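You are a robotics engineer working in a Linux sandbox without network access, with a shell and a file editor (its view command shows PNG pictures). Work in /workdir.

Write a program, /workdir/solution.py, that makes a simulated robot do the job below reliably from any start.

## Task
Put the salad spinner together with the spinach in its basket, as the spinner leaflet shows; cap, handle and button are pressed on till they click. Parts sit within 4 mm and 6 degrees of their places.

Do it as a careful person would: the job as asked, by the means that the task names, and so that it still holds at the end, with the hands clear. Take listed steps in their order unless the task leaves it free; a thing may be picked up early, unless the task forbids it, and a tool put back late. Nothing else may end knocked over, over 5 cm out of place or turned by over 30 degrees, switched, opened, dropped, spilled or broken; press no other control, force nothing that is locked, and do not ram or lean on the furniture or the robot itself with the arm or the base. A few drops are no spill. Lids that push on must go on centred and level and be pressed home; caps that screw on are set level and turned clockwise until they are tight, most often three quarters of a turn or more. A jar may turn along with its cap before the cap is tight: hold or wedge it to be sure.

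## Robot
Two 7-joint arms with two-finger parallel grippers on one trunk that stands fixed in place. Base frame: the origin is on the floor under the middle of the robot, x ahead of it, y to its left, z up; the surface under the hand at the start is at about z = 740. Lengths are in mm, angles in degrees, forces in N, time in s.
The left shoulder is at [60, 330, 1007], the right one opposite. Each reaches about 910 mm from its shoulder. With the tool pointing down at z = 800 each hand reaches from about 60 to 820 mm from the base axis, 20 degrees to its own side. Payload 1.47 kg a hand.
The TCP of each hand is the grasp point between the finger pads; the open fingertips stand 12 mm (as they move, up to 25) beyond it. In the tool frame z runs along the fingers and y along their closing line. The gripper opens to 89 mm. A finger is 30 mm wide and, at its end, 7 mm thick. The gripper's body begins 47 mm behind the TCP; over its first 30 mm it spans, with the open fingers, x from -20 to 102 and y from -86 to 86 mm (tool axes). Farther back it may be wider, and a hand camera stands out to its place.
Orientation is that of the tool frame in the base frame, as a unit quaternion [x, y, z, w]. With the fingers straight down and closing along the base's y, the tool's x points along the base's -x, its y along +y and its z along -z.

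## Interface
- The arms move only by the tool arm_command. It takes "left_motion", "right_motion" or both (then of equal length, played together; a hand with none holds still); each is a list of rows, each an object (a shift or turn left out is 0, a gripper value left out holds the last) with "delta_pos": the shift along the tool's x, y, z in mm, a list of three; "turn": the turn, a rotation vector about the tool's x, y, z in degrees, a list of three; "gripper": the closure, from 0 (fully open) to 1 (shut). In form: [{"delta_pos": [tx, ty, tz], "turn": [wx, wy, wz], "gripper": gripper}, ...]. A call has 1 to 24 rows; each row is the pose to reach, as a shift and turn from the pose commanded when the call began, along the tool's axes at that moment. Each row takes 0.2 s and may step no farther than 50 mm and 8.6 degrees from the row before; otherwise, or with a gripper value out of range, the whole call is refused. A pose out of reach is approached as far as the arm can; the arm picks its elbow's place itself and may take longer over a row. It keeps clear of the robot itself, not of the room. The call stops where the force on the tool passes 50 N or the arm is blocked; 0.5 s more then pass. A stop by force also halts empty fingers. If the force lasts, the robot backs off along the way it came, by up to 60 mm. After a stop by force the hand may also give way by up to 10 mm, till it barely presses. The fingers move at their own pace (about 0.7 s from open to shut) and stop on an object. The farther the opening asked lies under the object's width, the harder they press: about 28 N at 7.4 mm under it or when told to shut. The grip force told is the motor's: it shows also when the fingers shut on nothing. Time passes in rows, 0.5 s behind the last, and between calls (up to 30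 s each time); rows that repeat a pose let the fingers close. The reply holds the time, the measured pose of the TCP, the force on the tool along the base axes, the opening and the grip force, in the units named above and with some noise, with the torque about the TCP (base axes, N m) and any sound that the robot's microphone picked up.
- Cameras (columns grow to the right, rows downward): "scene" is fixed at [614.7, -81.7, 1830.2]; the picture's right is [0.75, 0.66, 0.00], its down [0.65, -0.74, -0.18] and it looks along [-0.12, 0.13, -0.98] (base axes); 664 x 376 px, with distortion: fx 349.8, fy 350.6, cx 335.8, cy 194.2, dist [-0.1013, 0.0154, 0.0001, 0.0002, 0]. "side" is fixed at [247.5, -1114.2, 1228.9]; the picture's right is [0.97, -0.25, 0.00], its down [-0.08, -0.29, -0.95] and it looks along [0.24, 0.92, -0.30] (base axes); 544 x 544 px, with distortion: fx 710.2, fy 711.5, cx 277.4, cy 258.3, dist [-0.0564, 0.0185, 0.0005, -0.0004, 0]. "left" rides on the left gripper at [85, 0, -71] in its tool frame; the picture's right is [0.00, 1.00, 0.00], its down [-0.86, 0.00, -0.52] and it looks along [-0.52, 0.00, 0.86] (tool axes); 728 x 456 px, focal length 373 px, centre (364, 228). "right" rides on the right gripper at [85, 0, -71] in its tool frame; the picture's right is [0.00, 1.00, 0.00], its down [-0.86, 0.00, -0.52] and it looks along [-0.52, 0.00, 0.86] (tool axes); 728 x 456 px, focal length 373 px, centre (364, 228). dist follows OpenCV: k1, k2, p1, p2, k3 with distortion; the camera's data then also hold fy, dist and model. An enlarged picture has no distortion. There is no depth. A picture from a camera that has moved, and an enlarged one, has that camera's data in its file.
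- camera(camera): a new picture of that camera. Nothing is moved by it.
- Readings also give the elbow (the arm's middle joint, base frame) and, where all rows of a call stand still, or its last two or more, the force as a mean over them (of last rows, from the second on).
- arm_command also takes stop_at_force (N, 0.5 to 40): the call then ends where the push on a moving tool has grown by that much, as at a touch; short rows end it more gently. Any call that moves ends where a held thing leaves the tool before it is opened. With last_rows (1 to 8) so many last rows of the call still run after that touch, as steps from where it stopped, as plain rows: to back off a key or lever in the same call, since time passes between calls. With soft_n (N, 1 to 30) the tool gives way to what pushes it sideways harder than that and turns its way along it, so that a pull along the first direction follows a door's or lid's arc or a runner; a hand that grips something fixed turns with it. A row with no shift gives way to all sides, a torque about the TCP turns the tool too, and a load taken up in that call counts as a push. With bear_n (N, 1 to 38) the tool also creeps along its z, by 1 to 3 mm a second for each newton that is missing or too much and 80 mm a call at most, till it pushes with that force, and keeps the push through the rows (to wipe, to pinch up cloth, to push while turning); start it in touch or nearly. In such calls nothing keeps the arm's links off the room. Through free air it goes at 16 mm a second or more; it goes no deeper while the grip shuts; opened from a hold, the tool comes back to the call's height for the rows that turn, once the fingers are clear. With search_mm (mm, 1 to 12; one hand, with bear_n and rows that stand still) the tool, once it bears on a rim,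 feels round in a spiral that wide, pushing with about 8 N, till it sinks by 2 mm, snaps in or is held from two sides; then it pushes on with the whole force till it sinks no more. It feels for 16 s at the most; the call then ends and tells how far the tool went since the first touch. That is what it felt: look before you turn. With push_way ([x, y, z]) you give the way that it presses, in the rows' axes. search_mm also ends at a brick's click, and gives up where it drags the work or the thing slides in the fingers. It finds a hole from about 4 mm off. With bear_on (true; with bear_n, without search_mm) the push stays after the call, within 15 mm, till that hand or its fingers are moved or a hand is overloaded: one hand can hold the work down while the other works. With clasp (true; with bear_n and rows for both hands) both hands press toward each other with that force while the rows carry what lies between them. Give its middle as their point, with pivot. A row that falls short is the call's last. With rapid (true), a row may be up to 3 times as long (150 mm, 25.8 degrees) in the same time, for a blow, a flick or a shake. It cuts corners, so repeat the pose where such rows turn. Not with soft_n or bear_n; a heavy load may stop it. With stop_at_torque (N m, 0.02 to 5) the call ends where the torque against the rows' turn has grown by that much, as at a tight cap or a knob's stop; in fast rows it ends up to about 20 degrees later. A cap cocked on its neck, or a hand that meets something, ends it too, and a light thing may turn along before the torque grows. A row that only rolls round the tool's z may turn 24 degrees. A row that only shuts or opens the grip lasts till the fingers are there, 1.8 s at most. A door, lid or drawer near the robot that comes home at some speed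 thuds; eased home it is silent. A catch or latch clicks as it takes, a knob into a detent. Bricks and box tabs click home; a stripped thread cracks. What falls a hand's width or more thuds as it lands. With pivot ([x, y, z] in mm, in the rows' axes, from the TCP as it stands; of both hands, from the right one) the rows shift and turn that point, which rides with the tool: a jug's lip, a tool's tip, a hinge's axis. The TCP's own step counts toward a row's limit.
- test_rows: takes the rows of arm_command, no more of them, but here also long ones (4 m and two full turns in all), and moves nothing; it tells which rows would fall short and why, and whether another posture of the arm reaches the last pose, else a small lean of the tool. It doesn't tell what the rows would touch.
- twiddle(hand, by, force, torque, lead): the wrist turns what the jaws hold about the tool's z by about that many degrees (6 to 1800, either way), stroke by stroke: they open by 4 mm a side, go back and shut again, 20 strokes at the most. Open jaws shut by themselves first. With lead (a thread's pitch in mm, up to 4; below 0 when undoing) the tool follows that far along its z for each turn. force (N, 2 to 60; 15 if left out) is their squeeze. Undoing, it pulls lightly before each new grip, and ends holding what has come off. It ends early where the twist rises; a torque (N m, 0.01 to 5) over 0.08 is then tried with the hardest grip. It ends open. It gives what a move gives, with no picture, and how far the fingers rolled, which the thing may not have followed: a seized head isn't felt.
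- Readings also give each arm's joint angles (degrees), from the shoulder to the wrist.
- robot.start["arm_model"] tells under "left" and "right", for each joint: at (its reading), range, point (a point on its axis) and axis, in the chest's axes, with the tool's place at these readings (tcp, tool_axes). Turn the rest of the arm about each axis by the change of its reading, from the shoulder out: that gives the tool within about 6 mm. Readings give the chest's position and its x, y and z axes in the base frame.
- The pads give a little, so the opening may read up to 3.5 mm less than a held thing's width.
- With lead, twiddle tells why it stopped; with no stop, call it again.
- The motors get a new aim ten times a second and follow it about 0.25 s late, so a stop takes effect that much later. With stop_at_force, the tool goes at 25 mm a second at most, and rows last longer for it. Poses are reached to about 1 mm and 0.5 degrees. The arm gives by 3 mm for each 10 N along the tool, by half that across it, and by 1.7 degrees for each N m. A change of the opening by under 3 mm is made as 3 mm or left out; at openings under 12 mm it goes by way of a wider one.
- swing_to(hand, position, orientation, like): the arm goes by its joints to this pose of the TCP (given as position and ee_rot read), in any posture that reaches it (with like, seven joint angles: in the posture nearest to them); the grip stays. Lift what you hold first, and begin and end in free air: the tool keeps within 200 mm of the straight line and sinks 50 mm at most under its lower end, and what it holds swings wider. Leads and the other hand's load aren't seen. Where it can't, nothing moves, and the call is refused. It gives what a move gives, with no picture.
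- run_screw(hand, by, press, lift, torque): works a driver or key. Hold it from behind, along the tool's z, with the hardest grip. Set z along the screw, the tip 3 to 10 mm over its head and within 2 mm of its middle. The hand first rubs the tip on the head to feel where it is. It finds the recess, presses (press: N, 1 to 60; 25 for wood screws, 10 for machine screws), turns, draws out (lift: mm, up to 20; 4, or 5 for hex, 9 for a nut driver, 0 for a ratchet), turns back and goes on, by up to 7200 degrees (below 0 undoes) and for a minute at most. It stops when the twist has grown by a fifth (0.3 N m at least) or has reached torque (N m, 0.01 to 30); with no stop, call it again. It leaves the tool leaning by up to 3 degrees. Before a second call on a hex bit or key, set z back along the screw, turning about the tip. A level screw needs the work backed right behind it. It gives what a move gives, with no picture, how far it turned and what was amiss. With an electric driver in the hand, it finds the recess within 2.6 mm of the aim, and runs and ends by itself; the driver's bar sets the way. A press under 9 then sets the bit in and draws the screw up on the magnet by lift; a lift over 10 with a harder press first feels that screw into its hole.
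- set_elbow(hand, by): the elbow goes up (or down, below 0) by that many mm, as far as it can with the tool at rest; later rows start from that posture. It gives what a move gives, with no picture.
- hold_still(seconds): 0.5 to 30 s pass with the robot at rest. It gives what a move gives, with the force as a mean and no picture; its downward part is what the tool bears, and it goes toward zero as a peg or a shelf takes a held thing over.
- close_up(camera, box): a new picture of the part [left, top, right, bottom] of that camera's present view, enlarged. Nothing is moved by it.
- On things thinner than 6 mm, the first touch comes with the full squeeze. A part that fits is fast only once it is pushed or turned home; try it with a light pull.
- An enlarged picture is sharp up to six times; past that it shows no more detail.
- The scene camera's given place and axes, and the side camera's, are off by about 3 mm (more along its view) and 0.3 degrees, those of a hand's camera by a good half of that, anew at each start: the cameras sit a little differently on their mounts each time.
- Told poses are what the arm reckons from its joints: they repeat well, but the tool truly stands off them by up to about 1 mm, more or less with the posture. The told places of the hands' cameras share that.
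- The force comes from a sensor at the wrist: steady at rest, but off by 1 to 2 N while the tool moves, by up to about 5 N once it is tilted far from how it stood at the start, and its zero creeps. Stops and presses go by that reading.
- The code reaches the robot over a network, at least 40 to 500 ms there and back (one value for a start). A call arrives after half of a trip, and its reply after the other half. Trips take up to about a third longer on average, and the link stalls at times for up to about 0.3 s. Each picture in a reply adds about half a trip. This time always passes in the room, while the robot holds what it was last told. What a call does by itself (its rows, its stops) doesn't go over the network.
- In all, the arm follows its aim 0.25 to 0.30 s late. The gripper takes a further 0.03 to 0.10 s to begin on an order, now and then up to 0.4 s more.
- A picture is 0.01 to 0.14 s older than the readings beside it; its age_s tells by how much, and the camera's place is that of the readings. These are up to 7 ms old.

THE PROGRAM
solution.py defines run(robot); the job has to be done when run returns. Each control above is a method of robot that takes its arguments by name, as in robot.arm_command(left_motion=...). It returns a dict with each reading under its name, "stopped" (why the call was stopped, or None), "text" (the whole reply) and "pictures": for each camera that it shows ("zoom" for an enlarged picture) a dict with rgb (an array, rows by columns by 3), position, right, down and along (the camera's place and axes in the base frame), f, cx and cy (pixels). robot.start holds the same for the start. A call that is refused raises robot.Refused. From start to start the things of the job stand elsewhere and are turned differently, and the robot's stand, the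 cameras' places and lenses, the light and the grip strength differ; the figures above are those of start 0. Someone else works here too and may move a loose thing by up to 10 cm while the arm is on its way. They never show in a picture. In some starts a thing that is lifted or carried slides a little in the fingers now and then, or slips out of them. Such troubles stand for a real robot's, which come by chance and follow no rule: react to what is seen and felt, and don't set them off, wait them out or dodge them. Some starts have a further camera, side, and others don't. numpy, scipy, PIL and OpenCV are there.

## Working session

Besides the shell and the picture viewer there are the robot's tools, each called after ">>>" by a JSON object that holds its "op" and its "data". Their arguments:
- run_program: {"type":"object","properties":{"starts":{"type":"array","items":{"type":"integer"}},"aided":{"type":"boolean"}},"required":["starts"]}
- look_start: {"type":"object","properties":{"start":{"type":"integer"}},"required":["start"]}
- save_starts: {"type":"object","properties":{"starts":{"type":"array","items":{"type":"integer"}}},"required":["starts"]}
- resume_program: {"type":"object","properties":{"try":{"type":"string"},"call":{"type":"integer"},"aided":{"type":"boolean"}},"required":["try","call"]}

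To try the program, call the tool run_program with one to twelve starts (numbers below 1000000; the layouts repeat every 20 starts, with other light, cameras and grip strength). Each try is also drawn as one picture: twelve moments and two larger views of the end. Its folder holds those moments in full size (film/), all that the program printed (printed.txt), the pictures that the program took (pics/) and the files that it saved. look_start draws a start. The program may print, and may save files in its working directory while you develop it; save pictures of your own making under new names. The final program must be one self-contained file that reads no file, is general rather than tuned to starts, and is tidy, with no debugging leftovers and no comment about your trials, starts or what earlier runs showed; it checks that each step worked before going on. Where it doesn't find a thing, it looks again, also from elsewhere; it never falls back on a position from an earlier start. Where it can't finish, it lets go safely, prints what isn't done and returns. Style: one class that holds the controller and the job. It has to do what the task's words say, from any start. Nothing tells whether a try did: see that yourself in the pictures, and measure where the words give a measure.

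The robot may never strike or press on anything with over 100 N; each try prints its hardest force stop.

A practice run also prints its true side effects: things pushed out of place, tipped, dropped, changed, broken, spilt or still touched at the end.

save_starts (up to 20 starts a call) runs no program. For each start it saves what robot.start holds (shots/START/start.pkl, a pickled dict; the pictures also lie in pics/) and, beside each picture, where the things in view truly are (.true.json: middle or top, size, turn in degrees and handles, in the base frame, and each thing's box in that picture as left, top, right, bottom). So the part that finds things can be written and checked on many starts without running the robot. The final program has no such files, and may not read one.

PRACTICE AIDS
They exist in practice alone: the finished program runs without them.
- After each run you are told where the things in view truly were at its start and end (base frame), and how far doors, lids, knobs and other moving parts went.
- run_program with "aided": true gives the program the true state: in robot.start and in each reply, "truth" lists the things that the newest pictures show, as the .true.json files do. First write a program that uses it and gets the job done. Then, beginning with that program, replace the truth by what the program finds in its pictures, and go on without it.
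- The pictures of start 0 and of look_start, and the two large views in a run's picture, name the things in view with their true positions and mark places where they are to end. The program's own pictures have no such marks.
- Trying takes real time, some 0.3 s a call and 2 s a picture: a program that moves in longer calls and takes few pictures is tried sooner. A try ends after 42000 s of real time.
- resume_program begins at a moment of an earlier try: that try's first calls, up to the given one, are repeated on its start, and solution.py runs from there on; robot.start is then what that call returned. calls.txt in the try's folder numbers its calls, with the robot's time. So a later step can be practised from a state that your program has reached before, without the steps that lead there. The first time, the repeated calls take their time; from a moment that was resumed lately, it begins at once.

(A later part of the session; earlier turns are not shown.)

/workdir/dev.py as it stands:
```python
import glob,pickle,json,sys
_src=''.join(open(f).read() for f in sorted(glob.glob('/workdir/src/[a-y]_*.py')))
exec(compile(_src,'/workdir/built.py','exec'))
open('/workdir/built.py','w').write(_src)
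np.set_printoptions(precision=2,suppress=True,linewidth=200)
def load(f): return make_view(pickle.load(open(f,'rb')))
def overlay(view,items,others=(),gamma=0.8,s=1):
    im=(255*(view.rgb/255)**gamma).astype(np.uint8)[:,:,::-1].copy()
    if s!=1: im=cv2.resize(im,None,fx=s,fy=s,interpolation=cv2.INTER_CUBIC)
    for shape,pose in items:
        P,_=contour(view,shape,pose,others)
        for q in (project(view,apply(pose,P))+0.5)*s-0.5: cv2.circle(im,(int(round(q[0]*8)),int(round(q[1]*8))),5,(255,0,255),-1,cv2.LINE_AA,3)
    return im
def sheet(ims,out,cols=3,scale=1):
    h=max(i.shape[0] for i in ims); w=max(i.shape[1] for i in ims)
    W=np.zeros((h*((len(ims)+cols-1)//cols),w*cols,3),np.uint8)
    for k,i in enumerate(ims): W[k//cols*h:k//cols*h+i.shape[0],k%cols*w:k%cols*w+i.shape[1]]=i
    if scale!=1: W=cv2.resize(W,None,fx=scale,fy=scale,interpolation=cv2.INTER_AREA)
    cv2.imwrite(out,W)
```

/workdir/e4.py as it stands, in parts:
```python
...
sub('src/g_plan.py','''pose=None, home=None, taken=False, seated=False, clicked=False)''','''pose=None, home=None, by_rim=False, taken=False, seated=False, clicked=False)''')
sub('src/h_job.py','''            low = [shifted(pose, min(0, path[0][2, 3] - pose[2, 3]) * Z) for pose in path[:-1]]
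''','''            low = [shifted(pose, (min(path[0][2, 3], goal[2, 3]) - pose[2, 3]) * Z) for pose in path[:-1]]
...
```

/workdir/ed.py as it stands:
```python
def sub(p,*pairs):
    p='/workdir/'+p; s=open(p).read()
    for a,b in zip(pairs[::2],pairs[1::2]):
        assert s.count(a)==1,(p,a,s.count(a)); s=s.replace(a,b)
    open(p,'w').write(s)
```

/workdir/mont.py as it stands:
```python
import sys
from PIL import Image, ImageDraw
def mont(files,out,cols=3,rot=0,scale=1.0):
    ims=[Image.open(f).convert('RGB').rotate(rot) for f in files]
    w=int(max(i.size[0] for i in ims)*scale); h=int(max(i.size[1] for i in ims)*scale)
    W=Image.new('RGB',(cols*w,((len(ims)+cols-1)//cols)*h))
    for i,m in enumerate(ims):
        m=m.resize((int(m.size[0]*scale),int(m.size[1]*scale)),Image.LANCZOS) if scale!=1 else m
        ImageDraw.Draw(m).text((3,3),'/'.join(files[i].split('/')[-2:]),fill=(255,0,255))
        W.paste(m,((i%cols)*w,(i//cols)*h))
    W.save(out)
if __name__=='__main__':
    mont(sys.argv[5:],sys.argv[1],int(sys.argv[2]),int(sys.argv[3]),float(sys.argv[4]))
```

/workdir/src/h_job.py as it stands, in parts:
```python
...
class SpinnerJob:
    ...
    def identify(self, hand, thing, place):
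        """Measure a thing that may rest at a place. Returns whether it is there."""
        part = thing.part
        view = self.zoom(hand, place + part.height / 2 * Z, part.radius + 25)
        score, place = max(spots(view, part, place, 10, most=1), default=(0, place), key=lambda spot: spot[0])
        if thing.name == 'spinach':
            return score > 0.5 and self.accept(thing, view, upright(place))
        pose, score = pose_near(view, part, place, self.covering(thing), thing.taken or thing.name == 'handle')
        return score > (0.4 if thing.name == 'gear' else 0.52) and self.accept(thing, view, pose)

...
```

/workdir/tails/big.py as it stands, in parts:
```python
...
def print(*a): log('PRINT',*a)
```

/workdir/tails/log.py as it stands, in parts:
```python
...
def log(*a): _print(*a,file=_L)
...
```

```bash
cd /workdir && grep -E "TRUTH|DROP|DONE|PRINT|MEASURE.*wheel" runs/044_start507/log.txt | cut -c1-220
```

```text
TRUTH [('spinner bowl', [407.0, -25.0, 788.0], 169.0, 0), ('spinner basket', [408.0, -26.0, 784.0], -88.0, 0), ('bunch of fresh spinach', [408.0, -57.0, 771.0], -148.0, 0), ('bunch of fresh spinach', [383.0, -8.0, 771.0]
  MEASURE inspect confirm wheel #4 score 0.07 z 839.5 err [ 70.3 148.4  96. ] yaw 172.8 lean 0.8/0 true [338.0, -215.0, 757.0]
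NOTDONE False wheel z 879.0 err [ 68.3 148.  135.5] yaw 52.0 lean 0.0/0 true [338.0, -215.0, 757.0]
  MEASURE pose_near identify wheel #6 score -0.00 z 839.0 err [148.3 184.5  95.5] yaw 91.4 lean 0.0/0 true [338.0, -215.0, 757.0]
  MEASURE pose_near identify wheel #6 score 0.07 z 847.4 err [147.2 181.2 103.4] yaw 62.3 lean 15.3/0 true [338.0, -215.0, 757.0]
  MEASURE pose_near identify wheel #6 score 0.09 z 860.0 err [150.6 193.9  90. ] yaw 13.6 lean 164.3/0 true [338.0, -215.0, 757.0]
  MEASURE pose_near identify wheel #7 score -0.04 z 839.0 err [ 78.9 215.3  95.5] yaw -114.0 lean 0.0/0 true [338.0, -215.0, 757.0]
  MEASURE pose_near identify wheel #7 score 0.05 z 855.0 err [ 84.1 216.7 109.5] yaw 69.2 lean 31.6/0 true [338.0, -215.0, 757.0]
  MEASURE pose_near identify wheel #7 score 0.02 z 860.2 err [ 86.7 222.7  90.1] yaw -159.2 lean 165.1/0 true [338.0, -215.0, 757.0]
  MEASURE pose_near identify wheel #9 score -0.00 z 839.0 err [ 49.2 260.9  95.5] yaw -125.8 lean 0.0/0 true [338.0, -215.0, 757.0]
  MEASURE pose_near identify wheel #9 score 0.10 z 847.7 err [ 58.3 262.4 103.7] yaw -97.5 lean 15.8/0 true [338.0, -215.0, 757.0]
  MEASURE pose_near identify wheel #9 score 0.10 z 860.1 err [ 59.8 259.3  90.2] yaw 83.8 lean 163.5/0 true [338.0, -215.0, 757.0]
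  MEASURE pose_near identify wheel #10 score -0.01 z 839.0 err [ 36.1 214.2  95.5] yaw 95.2 lean 0.0/0 true [338.0, -215.0, 757.0]
  MEASURE pose_near identify wheel #10 score 0.04 z 855.3 err [ 31.2 218.9 109.8] yaw -55.0 lean 32.0/0 true [338.0, -215.0, 757.0]
  MEASURE pose_near identify wheel #10 score 0.03 z 860.3 err [ 30.7 215.2  90.3] yaw 73.5 lean 165.5/0 true [338.0, -215.0, 757.0]
  MEASURE pose_near identify wheel #13 score 0.47 z 742.4 err [ 1.2 -0.6 -1.1] yaw 0.1 lean 0.0/0 true [338.0, -215.0, 757.0]
  MEASURE pose_near identify wheel #13 score 0.40 z 744.6 err [ 1.3 -0.4  1.1] yaw 0.1 lean 4.8/0 true [338.0, -215.0, 757.0]
  MEASURE pose_near identify wheel #13 score 0.19 z 764.8 err [ 0.2 -3.3 -4.9] yaw 11.5 lean 160.3/0 true [338.0, -215.0, 757.0]
  MEASURE pose_near identify wheel #14 score -0.06 z 744.0 err [-20.  344.5   0.5] yaw -62.1 lean 0.0/0 true [338.0, -215.0, 757.0]
  MEASURE pose_near identify wheel #14 score 0.18 z 756.5 err [-12.7 334.5  11.9] yaw 42.6 lean 23.0/0 true [338.0, -215.0, 757.0]
  MEASURE pose_near identify wheel #14 score 0.09 z 764.8 err [-22.7 337.2  -5.2] yaw -137.5 lean 163.8/0 true [338.0, -215.0, 757.0]
  MEASURE pose_near identify wheel #15 score -0.01 z 744.1 err [-230.5  -96.4    0.6] yaw 120.6 lean 0.0/0 true [338.0, -215.0, 757.0]
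  MEASURE pose_near identify wheel #15 score 0.10 z 763.7 err [-227.7 -101.1   16.9] yaw 164.4 lean 41.1/0 true [338.0, -215.0, 757.0]
  MEASURE pose_near identify wheel #15 score -0.02 z 764.9 err [-226.4  -90.7   -5.1] yaw -163.6 lean 164.8/0 true [338.0, -215.0, 757.0]
  MEASURE pose_near identify wheel #16 score -0.03 z 744.0 err [-103.6   -8.     0.5] yaw -55.7 lean 0.0/0 true [338.0, -215.0, 757.0]
  MEASURE pose_near identify wheel #16 score -0.00 z 760.7 err [-105.3   -7.    15.1] yaw -48.6 lean 32.3/0 true [338.0, -215.0, 757.0]
  MEASURE pose_near identify wheel #16 score 0.02 z 765.5 err [-110.5  -10.8   -4.6] yaw -41.5 lean 165.2/0 true [338.0, -215.0, 757.0]
  MEASURE pose_near identify wheel #18 score 0.03 z 744.0 err [201.1 103.5   0.5] yaw -32.9 lean 0.0/0 true [338.0, -215.0, 757.0]
  MEASURE pose_near identify wheel #18 score 0.10 z 756.4 err [199.4  98.1  11.7] yaw 29.2 lean 24.2/0 true [338.0, -215.0, 757.0]
  MEASURE pose_near identify wheel #18 score 0.08 z 764.9 err [196.3 101.   -5.2] yaw 101.8 lean 164.5/0 true [338.0, -215.0, 757.0]
  MEASURE pose_near identify wheel #19 score -0.00 z 744.0 err [191.6  37.8   0.5] yaw -158.6 lean 0.0/0 true [338.0, -215.0, 757.0]
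  MEASURE pose_near identify wheel #19 score 0.11 z 752.6 err [196.9  39.6   8.5] yaw -114.5 lean 16.2/0 true [338.0, -215.0, 757.0]
  MEASURE pose_near identify wheel #19 score 0.09 z 765.0 err [196.   39.8  -4.9] yaw -42.1 lean 164.3/0 true [338.0, -215.0, 757.0]
  MEASURE pose_near identify wheel #20 score 0.55 z 743.0 err [ 1.6 -0.9 -0.5] yaw -83.5 lean 0.1/0 true [338.0, -215.0, 757.0]
  MEASURE pose_near identify wheel #20 score 0.23 z 763.8 err [ 8.7  0.5 16.7] yaw 99.7 lean 43.0/0 true [338.0, -215.0, 757.0]
  MEASURE pose_near identify wheel #20 score 0.41 z 765.0 err [-2.  -1.6 -4.6] yaw -37.3 lean 158.2/0 true [338.0, -215.0, 757.0]
  MEASURE inspect hover wheel #21 score 0.51 z 743.7 err [0.2 0.9 0.2] yaw -83.5 lean 0.1/0 true [338.0, -215.0, 757.0]
PRINT Trying again: the fingers do not close well on the wheel.
  MEASURE pose_near identify wheel #24 score 0.84 z 744.2 err [1.6 0.3 0.7] yaw 0.4 lean 0.0/0 true [338.0, -215.0, 757.0]
  MEASURE pose_near identify wheel #24 score 0.79 z 744.7 err [1.6 0.2 1.2] yaw 0.3 lean 2.5/0 true [338.0, -215.0, 757.0]
  MEASURE pose_near identify wheel #24 score 0.42 z 765.4 err [ 0.8 -2.1 -4.8] yaw 47.7 lean 167.4/0 true [338.0, -215.0, 757.0]
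  MEASURE inspect hover wheel #25 score 0.57 z 743.7 err [-0.   0.2  0.2] yaw 0.5 lean 0.1/0 true [338.0, -215.0, 757.0]
PRINT Trying again: the wheel has slipped out of the fingers.
  MEASURE inspect confirm wheel #27 score 0.06 z 839.4 err [39.  89.7 89.9] yaw 45.9 lean 0.3/12 true [368.0, -155.0, 763.0]
NOTDONE False wheel z 875.0 err [ 26.8  45.5 125.5] yaw 0.3 lean 0.7/12 true [368.0, -155.0, 763.0]
  MEASURE pose_near identify wheel #29 score 0.01 z 839.0 err [ 87.7 167.7  89.5] yaw -20.6 lean 0.0/12 true [368.0, -155.0, 763.0]
  MEASURE pose_near identify wheel #29 score 0.13 z 855.3 err [ 87.3 165.3 103.7] yaw -10.4 lean 32.4/12 true [368.0, -155.0, 763.0]
  MEASURE pose_near identify wheel #29 score 0.07 z 859.9 err [ 92.5 158.5  83.9] yaw -169.2 lean 164.3/12 true [368.0, -155.0, 763.0]
  MEASURE pose_near identify wheel #30 score 0.02 z 839.0 err [25.7 61.2 89.5] yaw 11.8 lean 0.0/12 true [368.0, -155.0, 763.0]
  MEASURE pose_near identify wheel #30 score 0.03 z 851.3 err [ 25.7  60.5 100.7] yaw 116.7 lean 24.3/12 true [368.0, -155.0, 763.0]
  MEASURE pose_near identify wheel #30 score 0.05 z 859.8 err [25.5 58.  83.8] yaw 33.0 lean 164.4/12 true [368.0, -155.0, 763.0]
  MEASURE pose_near identify wheel #32 score -0.00 z 839.0 err [ 37.4 131.   89.5] yaw -179.7 lean 0.0/12 true [368.0, -155.0, 763.0]
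  MEASURE pose_near identify wheel #32 score 0.03 z 851.4 err [ 37.4 131.6 100.7] yaw 100.6 lean 24.4/12 true [368.0, -155.0, 763.0]
  MEASURE pose_near identify wheel #32 score 0.04 z 860.3 err [ 44.7 134.4  84.3] yaw -111.1 lean 163.9/12 true [368.0, -155.0, 763.0]
  MEASURE pose_near identify wheel #33 score -0.00 z 839.0 err [ 10.4 104.2  89.5] yaw 154.0 lean 0.0/12 true [368.0, -155.0, 763.0]
  MEASURE pose_near identify wheel #33 score 0.03 z 858.8 err [ 10.   99.8 106.3] yaw -132.3 lean 39.1/12 true [368.0, -155.0, 763.0]
  MEASURE pose_near identify wheel #33 score 0.06 z 860.0 err [12.7 98.7 84. ] yaw 60.0 lean 164.3/12 true [368.0, -155.0, 763.0]
  MEASURE pose_near identify wheel #36 score 0.37 z 744.0 err [-0.1 -1.1 -5.5] yaw 1.0 lean 0.0/12 true [368.0, -155.0, 763.0]
  MEASURE pose_near identify wheel #36 score 0.32 z 748.7 err [ 0.1 -0.6 -1. ] yaw 1.0 lean 8.3/12 true [368.0, -155.0, 763.0]
  MEASURE pose_near identify wheel #36 score 0.35 z 766.1 err [-1.3 -3.9 -9.7] yaw -22.7 lean 161.1/12 true [368.0, -155.0, 763.0]
  MEASURE pose_near identify wheel #37 score 0.02 z 744.0 err [59.   5.1 -5.5] yaw 157.1 lean 0.0/12 true [368.0, -155.0, 763.0]
  MEASURE pose_near identify wheel #37 score 0.09 z 756.5 err [58.7  4.3  5.8] yaw -143.8 lean 24.5/12 true [368.0, -155.0, 763.0]
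  MEASURE pose_near identify wheel #37 score 0.10 z 765.0 err [ 69.8  16.9 -11. ] yaw -57.9 lean 164.0/12 true [368.0, -155.0, 763.0]
  MEASURE pose_near identify wheel #38 score 0.37 z 743.9 err [ 0.  -0.9 -5.6] yaw 1.2 lean 0.0/12 true [368.0, -155.0, 763.0]
  MEASURE pose_near identify wheel #38 score 0.33 z 748.3 err [ 0.3 -0.4 -1.4] yaw -23.4 lean 8.3/12 true [368.0, -155.0, 763.0]
  MEASURE pose_near identify wheel #38 score 0.47 z 761.5 err [  0.4   2.7 -14.8] yaw -179.1 lean 168.3/12 true [368.0, -155.0, 763.0]
  MEASURE pose_near identify wheel #39 score -0.03 z 744.3 err [-134.3  -67.1   -5.2] yaw -73.9 lean 0.0/12 true [368.0, -155.0, 763.0]
  MEASURE pose_near identify wheel #39 score 0.07 z 763.6 err [-131.7  -69.2   11. ] yaw 98.8 lean 40.0/12 true [368.0, -155.0, 763.0]
  MEASURE pose_near identify wheel #39 score 0.11 z 764.9 err [-144.3  -71.4  -10.8] yaw -85.8 lean 160.8/12 true [368.0, -155.0, 763.0]
  MEASURE pose_near identify wheel #40 score 0.03 z 744.1 err [-134.7  -27.4   -5.4] yaw -73.8 lean 0.0/12 true [368.0, -155.0, 763.0]
  MEASURE pose_near identify wheel #40 score 0.06 z 763.9 err [-134.6  -30.2   11.2] yaw -156.2 lean 40.2/12 true [368.0, -155.0, 763.0]
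  MEASURE pose_near identify wheel #40 score 0.05 z 764.8 err [-141.3  -15.4  -11.1] yaw 89.5 lean 163.6/12 true [368.0, -155.0, 763.0]
  MEASURE pose_near identify wheel #41 score -0.04 z 744.0 err [169.5 227.6  -5.5] yaw 32.0 lean 0.0/12 true [368.0, -155.0, 763.0]
  MEASURE pose_near identify wheel #41 score 0.09 z 756.1 err [167.8 216.1   5.4] yaw 85.9 lean 24.6/12 true [368.0, -155.0, 763.0]
  MEASURE pose_near identify wheel #41 score 0.02 z 765.1 err [171.8 220.6 -10.9] yaw -9.0 lean 163.7/12 true [368.0, -155.0, 763.0]
  MEASURE pose_near identify wheel #43 score -0.00 z 744.0 err [-48.3  38.5  -5.5] yaw 9.9 lean 0.0/12 true [368.0, -155.0, 763.0]
  MEASURE pose_near identify wheel #43 score 0.08 z 756.6 err [-48.5  38.6   5.9] yaw 149.6 lean 24.1/12 true [368.0, -155.0, 763.0]
  MEASURE pose_near identify wheel #43 score 0.05 z 764.9 err [-46.2  35.5 -11.1] yaw -55.8 lean 164.7/12 true [368.0, -155.0, 763.0]
  MEASURE pose_near identify wheel #44 score 0.02 z 743.9 err [-42.5 -41.7  -5.6] yaw -78.8 lean 0.0/12 true [368.0, -155.0, 763.0]
  MEASURE pose_near identify wheel #44 score 0.09 z 756.1 err [-45.7 -34.2   5.4] yaw -87.4 lean 24.3/12 true [368.0, -155.0, 763.0]
  MEASURE pose_near identify wheel #44 score 0.17 z 765.2 err [-44.6 -32.3 -10.7] yaw -176.1 lean 162.9/12 true [368.0, -155.0, 763.0]
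  MEASURE pose_near identify wheel #45 score 0.03 z 744.0 err [-124.5    0.7   -5.5] yaw 45.6 lean 0.0/12 true [368.0, -155.0, 763.0]
  MEASURE pose_near identify wheel #45 score 0.11 z 752.0 err [-127.8   11.8    2. ] yaw 126.9 lean 16.3/12 true [368.0, -155.0, 763.0]
  MEASURE pose_near identify wheel #45 score 0.10 z 764.6 err [-125.5   11.8  -11.4] yaw -172.4 lean 164.3/12 true [368.0, -155.0, 763.0]
  MEASURE pose_near identify wheel #46 score 0.20 z 744.1 err [ 4.5 -1.2 -5.4] yaw 25.0 lean 0.0/12 true [368.0, -155.0, 763.0]
  MEASURE pose_near identify wheel #46 score 0.54 z 748.2 err [ 2.1 -1.  -1.5] yaw 0.7 lean 11.5/12 true [368.0, -155.0, 763.0]
  MEASURE pose_near identify wheel #46 score 0.18 z 766.6 err [ 5.1 -1.6 -9.4] yaw 95.3 lean 164.4/12 true [368.0, -155.0, 763.0]
  MEASURE pose_near identify wheel #47 score -0.01 z 744.0 err [-162.7 -102.4   -5.5] yaw -123.3 lean 0.0/12 true [368.0, -155.0, 763.0]
  MEASURE pose_near identify wheel #47 score 0.10 z 763.5 err [-151.3 -109.7   10.9] yaw -137.2 lean 40.0/12 true [368.0, -155.0, 763.0]
  MEASURE pose_near identify wheel #47 score 0.07 z 765.2 err [-157.3 -107.8  -10.8] yaw -83.8 lean 164.9/12 true [368.0, -155.0, 763.0]
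  MEASURE pose_near identify wheel #48 score 0.04 z 744.0 err [-154.7  168.5   -5.5] yaw 59.2 lean 0.0/12 true [368.0, -155.0, 763.0]
  MEASURE pose_near identify wheel #48 score 0.06 z 760.6 err [-163.6  170.     9. ] yaw -54.2 lean 32.5/12 true [368.0, -155.0, 763.0]
  MEASURE pose_near identify wheel #48 score 0.06 z 764.9 err [-160.5  169.3  -11. ] yaw -0.0 lean 164.0/12 true [368.0, -155.0, 763.0]
  MEASURE pose_near identify wheel #49 score -0.01 z 744.1 err [ -49.  -237.    -5.4] yaw -30.0 lean 0.0/12 true [368.0, -155.0, 763.0]
  MEASURE pose_near identify wheel #49 score 0.02 z 756.8 err [ -51.5 -241.1    6. ] yaw 102.0 lean 25.0/12 true [368.0, -155.0, 763.0]
  MEASURE pose_near identify wheel #49 score 0.04 z 764.9 err [ -51.7 -237.6  -11.1] yaw 142.4 lean 164.5/12 true [368.0, -155.0, 763.0]
  MEASURE pose_near identify wheel #51 score 0.03 z 744.0 err [111.1  23.   -5.5] yaw 19.7 lean 0.0/12 true [368.0, -155.0, 763.0]
  MEASURE pose_near identify wheel #51 score 0.11 z 760.2 err [100.1  25.4   8.7] yaw 55.6 lean 31.6/12 true [368.0, -155.0, 763.0]
  MEASURE pose_near identify wheel #51 score 0.07 z 764.8 err [102.2  16.3 -11.3] yaw 152.9 lean 164.7/12 true [368.0, -155.0, 763.0]
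  MEASURE pose_near identify wheel #52 score 0.02 z 744.0 err [168.   44.1  -5.5] yaw -72.4 lean 0.0/12 true [368.0, -155.0, 763.0]
  MEASURE pose_near identify wheel #52 score 0.08 z 752.5 err [167.5  36.5   2.5] yaw 44.8 lean 16.3/12 true [368.0, -155.0, 763.0]
  MEASURE pose_near identify wheel #52 score 0.13 z 765.0 err [175.7  36.7 -11. ] yaw -84.2 lean 163.9/12 true [368.0, -155.0, 763.0]
  MEASURE pose_near identify wheel #53 score 0.00 z 744.0 err [135.4 -24.4  -5.5] yaw -123.4 lean 0.0/12 true [368.0, -155.0, 763.0]
  MEASURE pose_near identify wheel #53 score 0.09 z 756.4 err [125.3 -15.5   5.9] yaw 157.0 lean 23.3/12 true [368.0, -155.0, 763.0]
  MEASURE pose_near identify wheel #53 score 0.08 z 765.1 err [126.  -14.4 -10.9] yaw 124.0 lean 164.2/12 true [368.0, -155.0, 763.0]
  MEASURE pose_near identify wheel #54 score 0.01 z 744.0 err [198.1 -29.   -5.5] yaw 88.4 lean 0.0/12 true [368.0, -155.0, 763.0]
  MEASURE pose_near identify wheel #54 score 0.13 z 756.3 err [198.1 -19.6   5.7] yaw -173.3 lean 23.9/12 true [368.0, -155.0, 763.0]
  MEASURE pose_near identify wheel #54 score 0.09 z 764.8 err [200.2 -19.8 -11.1] yaw -87.3 lean 163.6/12 true [368.0, -155.0, 763.0]
  MEASURE pose_near identify wheel #55 score 0.14 z 743.9 err [-0.3  0.3 -5.6] yaw 48.4 lean 0.0/12 true [368.0, -155.0, 763.0]
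  MEASURE pose_near identify wheel #55 score 0.59 z 747.6 err [-1.  -0.5 -2.2] yaw 0.8 lean 11.9/12 true [368.0, -155.0, 763.0]
  MEASURE pose_near identify wheel #55 score 0.54 z 761.1 err [ -0.6   2.5 -15.1] yaw -179.2 lean 167.8/12 true [368.0, -155.0, 763.0]
  MEASURE pose_near identify wheel #56 score 0.04 z 744.1 err [ 207.5 -238.5   -5.4] yaw 100.1 lean 0.0/12 true [368.0, -155.0, 763.0]
  MEASURE pose_near identify wheel #56 score 0.07 z 752.6 err [ 212.4 -232.     2.6] yaw 136.3 lean 14.7/12 true [368.0, -155.0, 763.0]
  MEASURE pose_near identify wheel #56 score 0.13 z 764.4 err [ 205.8 -236.5  -11.6] yaw 139.4 lean 164.7/12 true [368.0, -155.0, 763.0]
  MEASURE pose_near identify wheel #57 score 0.01 z 744.0 err [-30.3 -48.5  -5.5] yaw -96.9 lean 0.0/12 true [368.0, -155.0, 763.0]
  MEASURE pose_near identify wheel #57 score 0.13 z 760.3 err [-27.3 -48.7   8.8] yaw -91.6 lean 31.2/12 true [368.0, -155.0, 763.0]
  MEASURE pose_near identify wheel #57 score -0.01 z 764.8 err [-41.6 -59.1 -11.1] yaw 135.1 lean 163.1/12 true [368.0, -155.0, 763.0]
  MEASURE pose_near identify wheel #59 score 0.03 z 744.0 err [ -38.9 -152.9   -5.5] yaw -70.2 lean 0.0/12 true [368.0, -155.0, 763.0]
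  MEASURE pose_near identify wheel #59 score 0.16 z 756.6 err [ -41.6 -151.8    5.9] yaw -107.3 lean 24.3/12 true [368.0, -155.0, 763.0]
  MEASURE pose_near identify wheel #59 score 0.12 z 765.1 err [ -40.4 -158.1  -10.9] yaw -140.7 lean 163.4/12 true [368.0, -155.0, 763.0]
  MEASURE pose_near identify wheel #60 score -0.01 z 743.9 err [ 0.6  2.7 -5.6] yaw -4.0 lean 0.0/12 true [368.0, -155.0, 763.0]
  MEASURE pose_near identify wheel #60 score 0.71 z 749.3 err [-1.2 -0.5 -0.9] yaw 0.5 lean 18.1/12 true [368.0, -155.0, 763.0]
  MEASURE pose_near identify wheel #60 score 0.75 z 761.6 err [ -1.8   3.8 -14.2] yaw -141.7 lean 161.7/12 true [368.0, -155.0, 763.0]
  MEASURE inspect hover wheel #61 score 0.25 z 760.8 err [  1.6   6.  -15.1] yaw -41.4 lean 163.2/12 true [368.0, -155.0, 763.0]
  MEASURE pose_near identify wheel #62 score 0.22 z 740.2 err [-1.7  7.1 -9.3] yaw 3.0 lean 0.0/12 true [368.0, -155.0, 763.0]
  MEASURE pose_near identify wheel #62 score 0.63 z 750.0 err [-0.8  1.4  0.2] yaw 0.7 lean 12.2/12 true [368.0, -155.0, 763.0]
  MEASURE pose_near identify wheel #62 score 0.58 z 762.7 err [ -0.8   4.3 -13.5] yaw -35.8 lean 167.7/12 true [368.0, -155.0, 763.0]
  MEASURE inspect hover wheel #63 score 0.57 z 749.4 err [-0.4  0.8 -0.4] yaw 0.9 lean 12.2/12 true [368.0, -155.0, 763.0]
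  MEASURE measure_hold put wheel #64 score 0.36 z 880.0 err [ 0.2  1.7 -0.5] yaw 0.2 lean 0.7/0 true [408.0, 7.0, 894.0]
  MEASURE measure_hold put wheel #64 score 0.36 z 880.1 err [ 0.2  1.6 -0.4] yaw 0.2 lean 0.9/0 true [408.0, 7.0, 894.0]
DROP wheel is now [([407.0, -67.0, 853.0], -88.0, 0)] believed lean 0
  MEASURE inspect confirm wheel #66 score 0.68 z 838.9 err [ 0.7  0.7 -0.6] yaw -0.1 lean 0.4/0 true [407.0, -67.0, 853.0]
DONE True wheel z 839.0 err [ 0.7  0.8 -0.5] yaw -0.1 lean 0.0/0 true [407.0, -67.0, 853.0]
```

View /workdir/runs/044_start507/film.png

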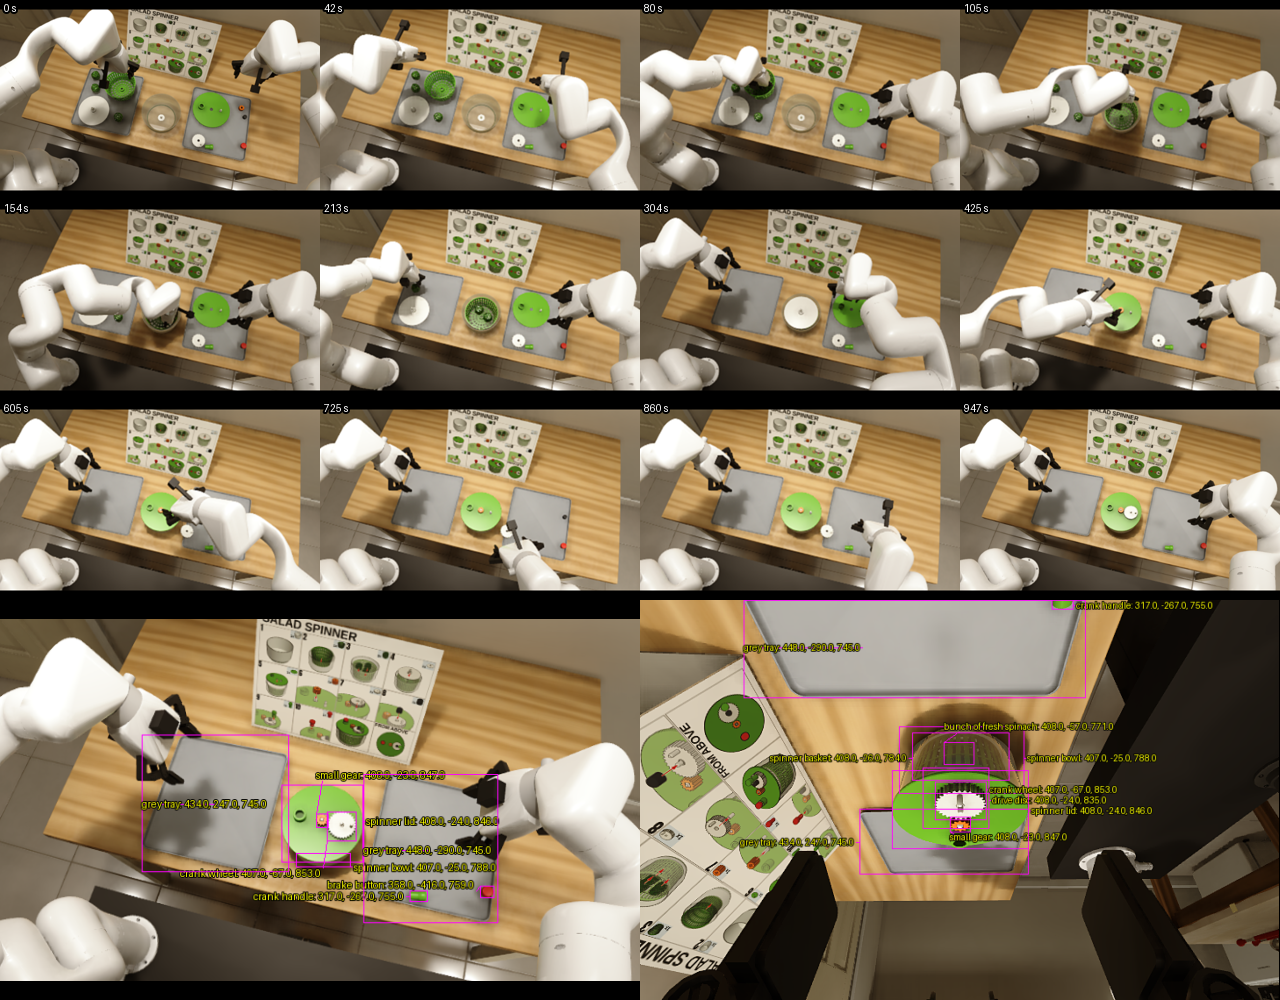

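```bash
cd /workdir && cat rv.py | head -40; python3 - <<'E'
import re,glob,numpy as np,collections
for kind in ('wheel','cap','handle','button','gear'):
  T=[];F=[]
  for f in sorted(glob.glob('runs/0[2-4]*/log.txt')):
    best=collections.defaultdict(list)
    for l in open(f):
        m=re.match(r'  MEASURE pose_near identify '+kind+r' #(\d+) score (\S+) z \S+ err \[([^\]]*)\]',l)
        if m: best[m[1]].append((float(m[2]),np.hypot(*np.array(m[3].split(),float)[:2])))
    for k,v in best.items():
        s,e=max((s-0.07*(i>0),e) for i,(s,e) in enumerate(v))
        (T if e<20 else F).append((s,f[5:17],k))
  T.sort();F.sort(reverse=True)
  print(kind,len(T),'true low',[('%.2f'%s,f,k) for s,f,k in T[:10]]); print('   ',len(F),'false high',[('%.2f'%s,f,k) for s,f,k in F[:6]])
E
```

```text
from dev import *
def run_dir(r): return sorted(glob.glob(f'/workdir/runs/{r}*'))[0]
_M={}
def vload(r,k):
    d=pickle.load(open(f'{run_dir(r)}/v{k:03d}.pkl','rb')); d['rgb']=cv2.imdecode(d['rgb'],1)
    if 'shift' in d['lens']:
        for q in (2,4):
            e=pickle.load(open(f'{run_dir(r)}/v{q:03d}.pkl','rb'))
            if (e['lens']['shift']==d['lens']['shift']).all():
                if (r,q) not in _M: e['rgb']=cv2.imdecode(e['rgb'],1); _M[r,q]=camera_mount(make_view(e,e['tool'],e['opening']))
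                d['lens']=dict(mount=_M[r,q],balance=d['lens']['balance']); break
    v=make_view(d,d['tool'],d['opening'],**d['lens']); v.truth=d['truth']; v.poses=d['poses']; v.why=d['why']; v.k=k
    try: v.fit=pickle.load(open(f'{run_dir(r)}/v{k:03d}.fit','rb'))
    except FileNotFoundError: v.fit=None
    return v
def show(v,items=None):
    v2=Record(**vars(v)); v2.rgb=np.clip(v.rgb,0,255)
    im=overlay(v2,items if items is not None else [(PARTS[v.fit[0]].shape,v.fit[1])] if v.fit else [])
    cv2.putText(im,f'{v.k} {v.why}',(5,18),0,0.6,(255,0,255),2); return im
if __name__=='__main__':
    ims=[]; r=None
    for a in sys.argv[3:]:
        if ':' in a: r,a=a.split(':')
        ims.append(show(vload(r,int(a))))
    sheet(ims,'/workdir/v.png',int(sys.argv[1]),float(sys.argv[2]))
wheel 131 true low [('0.37', '044_start507', '36'), ('0.40', '044_start507', '38'), ('0.44', '029_start10/', '225'), ('0.46', '029_start10/', '147'), ('0.47', '027_start13/', '132'), ('0.47', '044_start507', '13'), ('0.47', '044_start507', '46'), ('0.49', '038_start228', '14'), ('0.50', '027_start10/', '91'), ('0.51', '026_start8/l', '13')]
    417 false high [('0.19', '027_start11/', '176'), ('0.17', '027_start11/', '74'), ('0.17', '027_start11/', '381'), ('0.16', '027_start11/', '76'), ('0.16', '027_start11/', '178'), ('0.16', '027_start11/', '155')]
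cap 146 true low [('0.44', '028_start2/l', '156'), ('0.53', '028_start2/l', '157'), ('0.62', '028_start2/l', '167'), ('0.63', '028_start2/l', '201'), ('0.68', '028_start2/l', '148'), ('0.69', '027_start2/l', '130'), ('0.69', '028_start6/l', '94'), ('0.70', '027_start12/', '117'), ('0.70', '027_start12/', '124'), ('0.71', '027_start12/', '110')]
    212 false high [('0.48', '029_start13/', '135'), ('0.46', '029_start13/', '192'), ('0.46', '029_start13/', '150'), ('0.46', '027_start12/', '156'), ('0.46', '026_start1/l', '79'), ('0.44', '029_start12/', '85')]
handle 136 true low [('0.32', '027_start13/', '217'), ('0.41', '027_start2/l', '159'), ('0.44', '027_start2/l', '162'), ('0.48', '027_start13/', '183'), ('0.50', '029_start13/', '243'), ('0.52', '026_start7/l', '79'), ('0.52', '027_start2/l', '179'), ('0.53', '028_start2/l', '200'), ('0.61', '029_start13/', '249'), ('0.64', '028_start6/l', '191')]
    292 false high [('0.41', '028_start2/l', '443'), ('0.41', '028_start2/l', '250'), ('0.40', '028_start2/l', '512'), ('0.40', '028_start2/l', '348'), ('0.40', '028_start2/l', '217'), ('0.39', '029_start13/', '245')]
button 120 true low [('0.12', '029_start12/', '160'), ('0.26', '028_start2/l', '555'), ('0.37', '028_start6/l', '252'), ('0.42', '028_start2/l', '557'), ('0.48', '029_start13/', '314'), ('0.49', '029_start12/', '146'), ('0.51', '028_start6/l', '219'), ('0.52', '029_start13/', '283'), ('0.66', '029_start13/', '279'), ('0.67', '028_start6/l', '230')]
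    30 false high [('0.44', '028_start2/l', '563'), ('0.34', '029_start13/', '311'), ('0.26', '029_start13/', '317'), ('0.25', '028_start6/l', '215'), ('0.23', '029_start12/', '157'), ('0.22', '029_start13/', '309')]
gear 185 true low [('0.04', '028_start2/l', '150'), ('0.04', '027_start2/l', '94'), ('0.04', '028_start2/l', '52'), ('0.05', '028_start2/l', '80'), ('0.06', '027_start2/l', '58'), ('0.06', '027_start2/l', '76'), ('0.06', '027_start2/l', '85'), ('0.06', '027_start2/l', '86'), ('0.06', '028_start2/l', '170'), ('0.06', '028_start2/l', '64')]
    132 false high [('0.38', '028_start2/l', '66'), ('0.34', '028_start2/l', '67'), ('0.29', '028_start2/l', '96'), ('0.27', '028_start2/l', '95'), ('0.24', '028_start2/l', '151'), ('0.22', '027_start13/', '60')]
```

```bash
cd /workdir && python3 - <<'E'
from ed import sub
sub('src/h_job.py',"score > (0.4 if thing.name == 'gear' else 0.52) and","score > (0.4 if thing.name in ('gear', 'wheel') else 0.52) and")
E
./build.sh log wheel; awk 'length>120{print FILENAME": "FNR}' src/*.py; ls runs/043_start507/pics | sed -n 50,90p | tr '\n' ' '; sed -n 300,330p runs/043_start507/calls.txt | tr '\n' ';'; cat t52.py | head -30
```

```text
040_zoom.png 054_zoom.json 054_zoom.png 055_zoom.json 055_zoom.png 068_zoom.json 068_zoom.png 070_left.json 070_left.png 071_zoom.json 071_zoom.png 076_zoom.json 076_zoom.png 081_left.json 081_left.png 082_zoom.json 082_zoom.png 087_zoom.json 087_zoom.png 1001_left.json 1001_left.png 1002_zoom.json 1002_zoom.png 1003_zoom.json 1003_zoom.png 1004_zoom.json 1004_zoom.png 1005_zoom.json 1005_zoom.png 1006_zoom.json 1006_zoom.png 1007_zoom.json 1007_zoom.png 1008_zoom.json 1008_zoom.png 1009_zoom.json 1009_zoom.png 100_zoom.json 100_zoom.png 1012_right.json 1012_right.png 300 625.9 s arm_command;301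 626.0 s camera;302 626.1 s close_up;303 635.4 s close_up;304 645.0 s close_up;305 654.6 s close_up;306 664.1 s close_up;307 675.9 s arm_command;308 677.3 s arm_command;309 681.3 s arm_command;310 681.4 s close_up;311 682.6 s arm_command;312 685.2 s arm_command;313 686.2 s arm_command;314 687.2 s arm_command;315 689.3 s arm_command;316 691.7 s arm_command;317 693.1 s arm_command;318 693.2 s close_up;319 696.1 s arm_command;320 696.2 s camera;321 696.4 s close_up;322 705.2 s close_up;323 714.5 s close_up;324 723.2 s close_up;325 731.7 s close_up;326 741.4 s close_up;327 751.7 s arm_command;328 751.8 s camera;329 752.0 s close_up;330 761.2 s close_up;from t50 import *
ims=[]
for n,o,p0 in ((338,88.8,[357,-186]),(358,16,[354,-187]),(395,68,[355,-185])):
    v=pload(f'runs/043_start507/pics/{n}_zoom.png',o); p,s=pose_near(v,W,np.array([*p0,TRAY]),(),True); q=pin_side(v,p); print(n,round(s,2),round(lean(p)),round(lean(q)),apply(q,[CRANK,0,27])); ims.append(show(v,[(W.shape,q)]))
for n in (417,426):
    v=pload(f'runs/043_start507/pics/{n}_right.png'); t=time.time()
    print(n,[(round(s,2),p[:2].round()) for s,p in spots(v,W,np.array([497,-255,TRAY]),40)])
    for yaw in (25,205):
        g=[resting(W,np.array([497,-255,TRAY]),turn((yaw+90+sw)*Z)@turn(tl*Y)) for sw in range(-16,17,8) for tl in range(90,121,10)]
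        p,s=measure(v,W,g,lattice(np.zeros(3),20,1),[2,2,2,4,4,8],turn_known=False); q=pin_side(v,p)
        print(yaw,round(s,2),round(lean(p)),round(lean(q)),apply(q,13.5*Z),bearing(q[:3,2]),sides(v,p),time.time()-t)
        c=project(v,apply(q,13.5*Z)).astype(int); im=overlay(v,[(W.shape,q)],s=6); ims.append(im[6*c[1]-228:6*c[1]+228,6*c[0]-364:6*c[0]+364])
sheet(ims,'v.png',4,0.5)
```

>>> {"op": "resume_program", "data": {"try": "043_start507", "call": 260, "aided": true}}

```text
start 507: the program ran to its end; ended at 550 s after 48 calls; force stops 0; side effects: none; picture: runs/045_start507/film.png
truly, at the start (base frame, mm): spinner bowl middle [407.0, -25.0, 788.0], turned 169.0 degrees; spinner basket middle [502.0, 197.0, 780.0], turned -88.0 degrees; bunch of fresh spinach middle [540.0, 345.0, 764.0], turned -88.0 degrees; bunch of fresh spinach middle [472.0, 324.0, 764.0], turned -28.0 degrees; bunch of fresh spinach middle [357.0, 169.0, 764.0], turned 81.0 degrees; drive disc middle [365.0, 298.0, 765.0], turned -88.0 degrees; spinner lid middle [501.0, -248.0, 760.0], turned -90.0 degrees; small gear middle [541.0, -389.0, 752.0], turned -168.0 degrees; crank wheel middle [338.0, -215.0, 757.0], turned -143.0 degrees; axle cap middle [501.0, -411.0, 751.0], turned 165.0 degrees; crank handle middle [321.0, -267.0, 755.0], turned 101.0 degrees; brake button middle [358.0, -416.0, 759.0], turned 49.0 degrees; grey tray middle [448.0, -290.0, 745.0], turned -90.0 degrees; grey tray middle [434.0, 247.0, 745.0], turned -88.0 degrees; spinner leaflet middle [742.0, 12.0, 873.0], turned -92.0 degrees
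truly, at the end (base frame, mm): spinner bowl middle [407.0, -25.0, 788.0], turned 169.0 degrees; spinner basket middle [408.0, -26.0, 784.0], turned -88.0 degrees; bunch of fresh spinach middle [408.0, -56.0, 771.0], turned -148.0 degrees; bunch of fresh spinach middle [383.0, -8.0, 771.0], turned -75.0 degrees; bunch of fresh spinach middle [434.0, -7.0, 771.0], turned 67.0 degrees; drive disc middle [407.0, -24.0, 835.0], turned -90.0 degrees; spinner lid middle [407.0, -24.0, 846.0], turned -91.0 degrees; small gear middle [407.0, -25.0, 847.0], turned 180.0 degrees; crank wheel middle [406.0, -66.0, 853.0], turned -91.0 degrees; crank handle middle [319.0, -267.0, 755.0], turned 156.0 degrees; brake button middle [358.0, -416.0, 759.0], turned 49.0 degrees; grey tray middle [434.0, 247.0, 745.0], turned -88.0 degrees; grey tray middle [448.0, -290.0, 745.0], turned -90.0 degrees
Trying again: the wheel does not go onto its seat.
```

```bash
cd /workdir && grep -E "TRUTH" runs/045_start507/log.txt | grep -o "('crank wheel[^)]*)"; grep -E "DROP|DONE|PRINT|SEAT|MEASURE.*wheel.*score 0.[3-9]" runs/045_start507/log.txt | cut -c1-170; python3 mont.py v.png 4 0 0.5 runs/043_start507/pics/{250,258,261,264,279,288,293,310,318,321,338,358}_zoom.png
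```

```text
('crank wheel', [451.0, -25.0, 853.0], -121.0, 0)
NOTDONE False wheel z 879.0 err [-44.7 -42.   39.5] yaw 30.0 lean 0.0/0 true [451.0, -25.0, 853.0]
  MEASURE pose_near identify wheel #6 score 0.77 z 837.4 err [ 0.4 -0.4 -2.1] yaw -0.4 lean 0.1/0 true [451.0, -25.0, 853.0]
  MEASURE pose_near identify wheel #6 score 0.52 z 839.3 err [ 0.4 -0.6 -0.4] yaw 179.2 lean 9.3/0 true [451.0, -25.0, 853.0]
  MEASURE inspect hover wheel #7 score 0.66 z 838.5 err [-0.5 -0.4 -1. ] yaw -0.2 lean 0.1/0 true [451.0, -25.0, 853.0]
  MEASURE measure_hold put wheel #8 score 0.61 z 880.9 err [ 0.6 -0.7 -0.6] yaw 0.5 lean 0.5/0 true [406.0, -90.0, 895.0]
  SEAT wheel #9 True z 829.0 err [ 0.1  1.2 -0.5] yaw 0.0 lean 0.0/0 true [408.0, -24.0, 846.0]
PRINT Trying again: the wheel does not go onto its seat.
  MEASURE measure_hold put wheel #10 score 0.57 z 884.0 err [ 0.8 -1.1 -0.7] yaw 0.2 lean 9.4/9 true [406.0, -86.0, 898.0]
  MEASURE measure_hold put wheel #11 score 0.62 z 879.9 err [ 0.3 -1.  -0.6] yaw -0.0 lean 0.3/1 true [406.0, -91.0, 894.0]
  SEAT wheel #12 True z 829.0 err [-0.2 -0.3 -0.5] yaw 0.0 lean 0.0/0 true [407.0, -24.0, 846.0]
DROP wheel is now [([406.0, -66.0, 853.0], -91.0, 0)] believed lean 0
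  MEASURE inspect confirm wheel #13 score 0.66 z 837.6 err [ 0.2  0.1 -1.9] yaw 0.2 lean 0.2/0 true [406.0, -66.0, 853.0]
DONE True wheel z 839.0 err [ 0.2  0.1 -0.5] yaw 0.2 lean 0.0/0 true [406.0, -66.0, 853.0]Traceback (most recent call last):
  File "/workdir/mont.py", line 13, in <module>
    mont(sys.argv[5:],sys.argv[1],int(sys.argv[2]),int(sys.argv[3]),float(sys.argv[4]))
    ~~~~^^^^^^^^^^^^^^^^^^^^^^^^^^^^^^^^^^^^^^^^^^^^^^^^^^^^^^^^^^^^^^^^^^^^^^^^^^^^^^^
  File "/workdir/mont.py", line 4, in mont
    ims=[Image.open(f).convert('RGB').rotate(rot) for f in files]
         ~~~~~~~~~~^^^
    fp = builtins.open(filename, "rb")
FileNotFoundError: [Errno 2] No such file or directory: 'runs/043_start507/pics/250_zoom.png'
```

View /workdir/v.png

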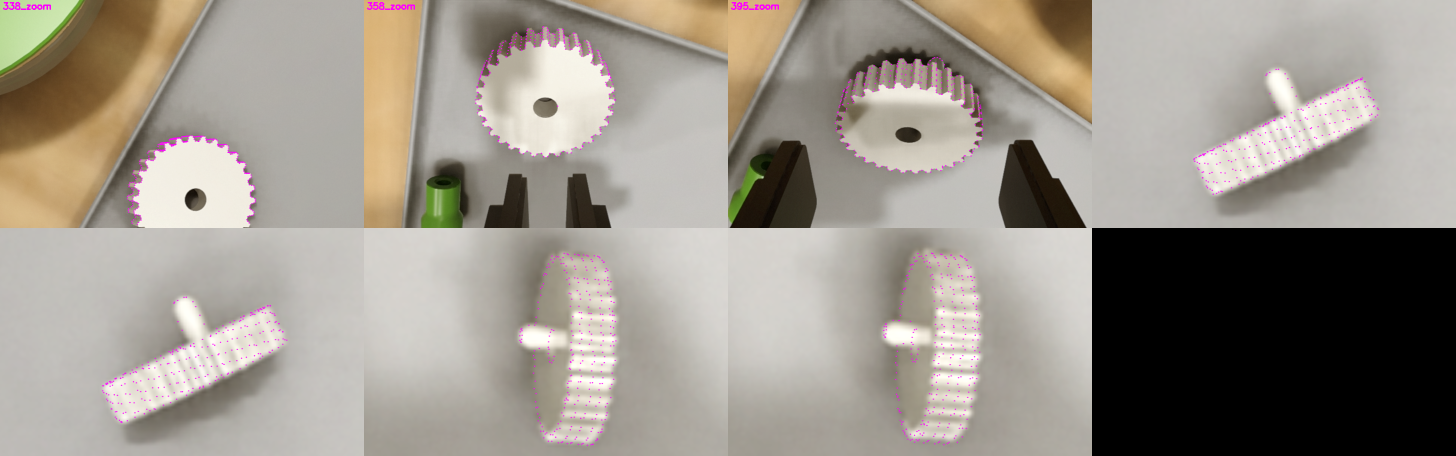

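```bash
cd /workdir && python3 - <<'E'
import glob,json,os
c=[l.split() for l in open('runs/043_start507/calls.txt')]
P=sorted((int(os.path.basename(f).split('_')[0]),f) for f in glob.glob('runs/043_start507/pics/*.json'))
print(open(P[60][1]).read()[:600])
pc=[x for x in c if x[-1] in('camera','close_up')]
P=[p for p in P if p[0]>0]
print(len(P),len(pc))
print([(int(x[0]),os.path.basename(p[1])[:-5]) for x,p in zip(pc,P) if 215<int(x[0])<420])
E
head -5 runs/043_start507/calls.txt
```

```text
{"position": [543.8, -388.3, 1144.2], "right": [-0.4953, -0.8688, 0.0032], "down": [-0.8687, 0.4953, 0.0051], "along": [-0.006, -0.0002, -1.0], "f": 373.4, "cx": 364.0, "cy": 228.0, "age_s": 0.04}
651 651
[(219, '256_zoom'), (220, '257_zoom'), (229, '266_zoom'), (231, '268_zoom'), (234, '272_left'), (235, '273_zoom'), (236, '274_zoom'), (237, '275_zoom'), (238, '277_zoom'), (239, '278_zoom'), (244, '284_right'), (245, '285_zoom'), (246, '286_zoom'), (250, '291_zoom'), (258, '299_zoom'), (261, '302_zoom'), (263, '304_right'), (264, '305_zoom'), (265, '306_zoom'), (267, '309_right'), (268, '310_zoom'), (269, '311_zoom'), (271, '314_zoom'), (273, '316_right'), (274, '317_zoom'), (275, '318_zoom'), (279, '323_zoom'), (288, '332_zoom'), (292, '336_right'), (293, '337_zoom'), (294, '338_zoom'), (295, '340_zoom'), (296, '341_zoom'), (297, '342_zoom'), (298, '343_zoom'), (299, '345_zoom'), (301, '347_right'), (302, '348_zoom'), (303, '349_zoom'), (304, '350_zoom'), (305, '352_zoom'), (306, '353_zoom'), (310, '358_zoom'), (318, '366_zoom'), (320, '368_right'), (321, '369_zoom'), (322, '370_zoom'), (323, '371_zoom'), (324, '372_zoom'), (325, '374_zoom'), (326, '375_zoom'), (328, '377_right'), (329, '378_zoom'), (330, '379_zoom'), (331, '380_zoom'), (332, '382_zoom'), (333, '383_zoom'), (334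, '384_zoom'), (335, '385_zoom'), (336, '386_zoom'), (338, '389_right'), (339, '390_zoom'), (340, '391_zoom'), (344, '395_zoom'), (348, '400_zoom'), (363, '415_zoom'), (365, '417_right'), (366, '418_zoom'), (367, '419_zoom'), (368, '420_zoom'), (369, '422_zoom'), (373, '426_right'), (374, '427_zoom'), (375, '428_zoom'), (376, '429_zoom'), (377, '430_zoom'), (378, '432_zoom'), (379, '433_zoom'), (380, '434_zoom'), (381, '435_zoom'), (383, '438_right'), (384, '439_zoom'), (385, '440_zoom'), (386, '441_zoom'), (387, '442_zoom'), (389, '444_right'), (390, '445_zoom'), (391, '446_zoom'), (392, '447_zoom'), (393, '449_zoom'), (394, '450_zoom'), (395, '451_zoom'), (397, '453_right'), (398, '454_zoom'), (399, '455_zoom'), (400, '456_zoom'), (401, '458_zoom'), (402, '459_zoom'), (403, '460_zoom'), (404, '461_zoom'), (405, '462_zoom'), (408, '466_left'), (409, '467_zoom'), (410, '468_zoom'), (411, '469_zoom'), (412, '470_zoom'), (413, '471_zoom'), (415, '473_left'), (416, '474_zoom'), (417, '475_zoom'), (418, '476_zoom'), (419, '478_zoom')]
1 5.5 s arm_command
2 6.3 s arm_command
3 6.4 s camera
4 11.9 s arm_command
5 12.8 s arm_command
```

```bash
cd /workdir && python3 mont.py v.png 4 0 0.5 runs/043_start507/pics/{291,299,302,305,314,318,323,332,338,358,369,395}_zoom.png
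```

```text
(no output)
```

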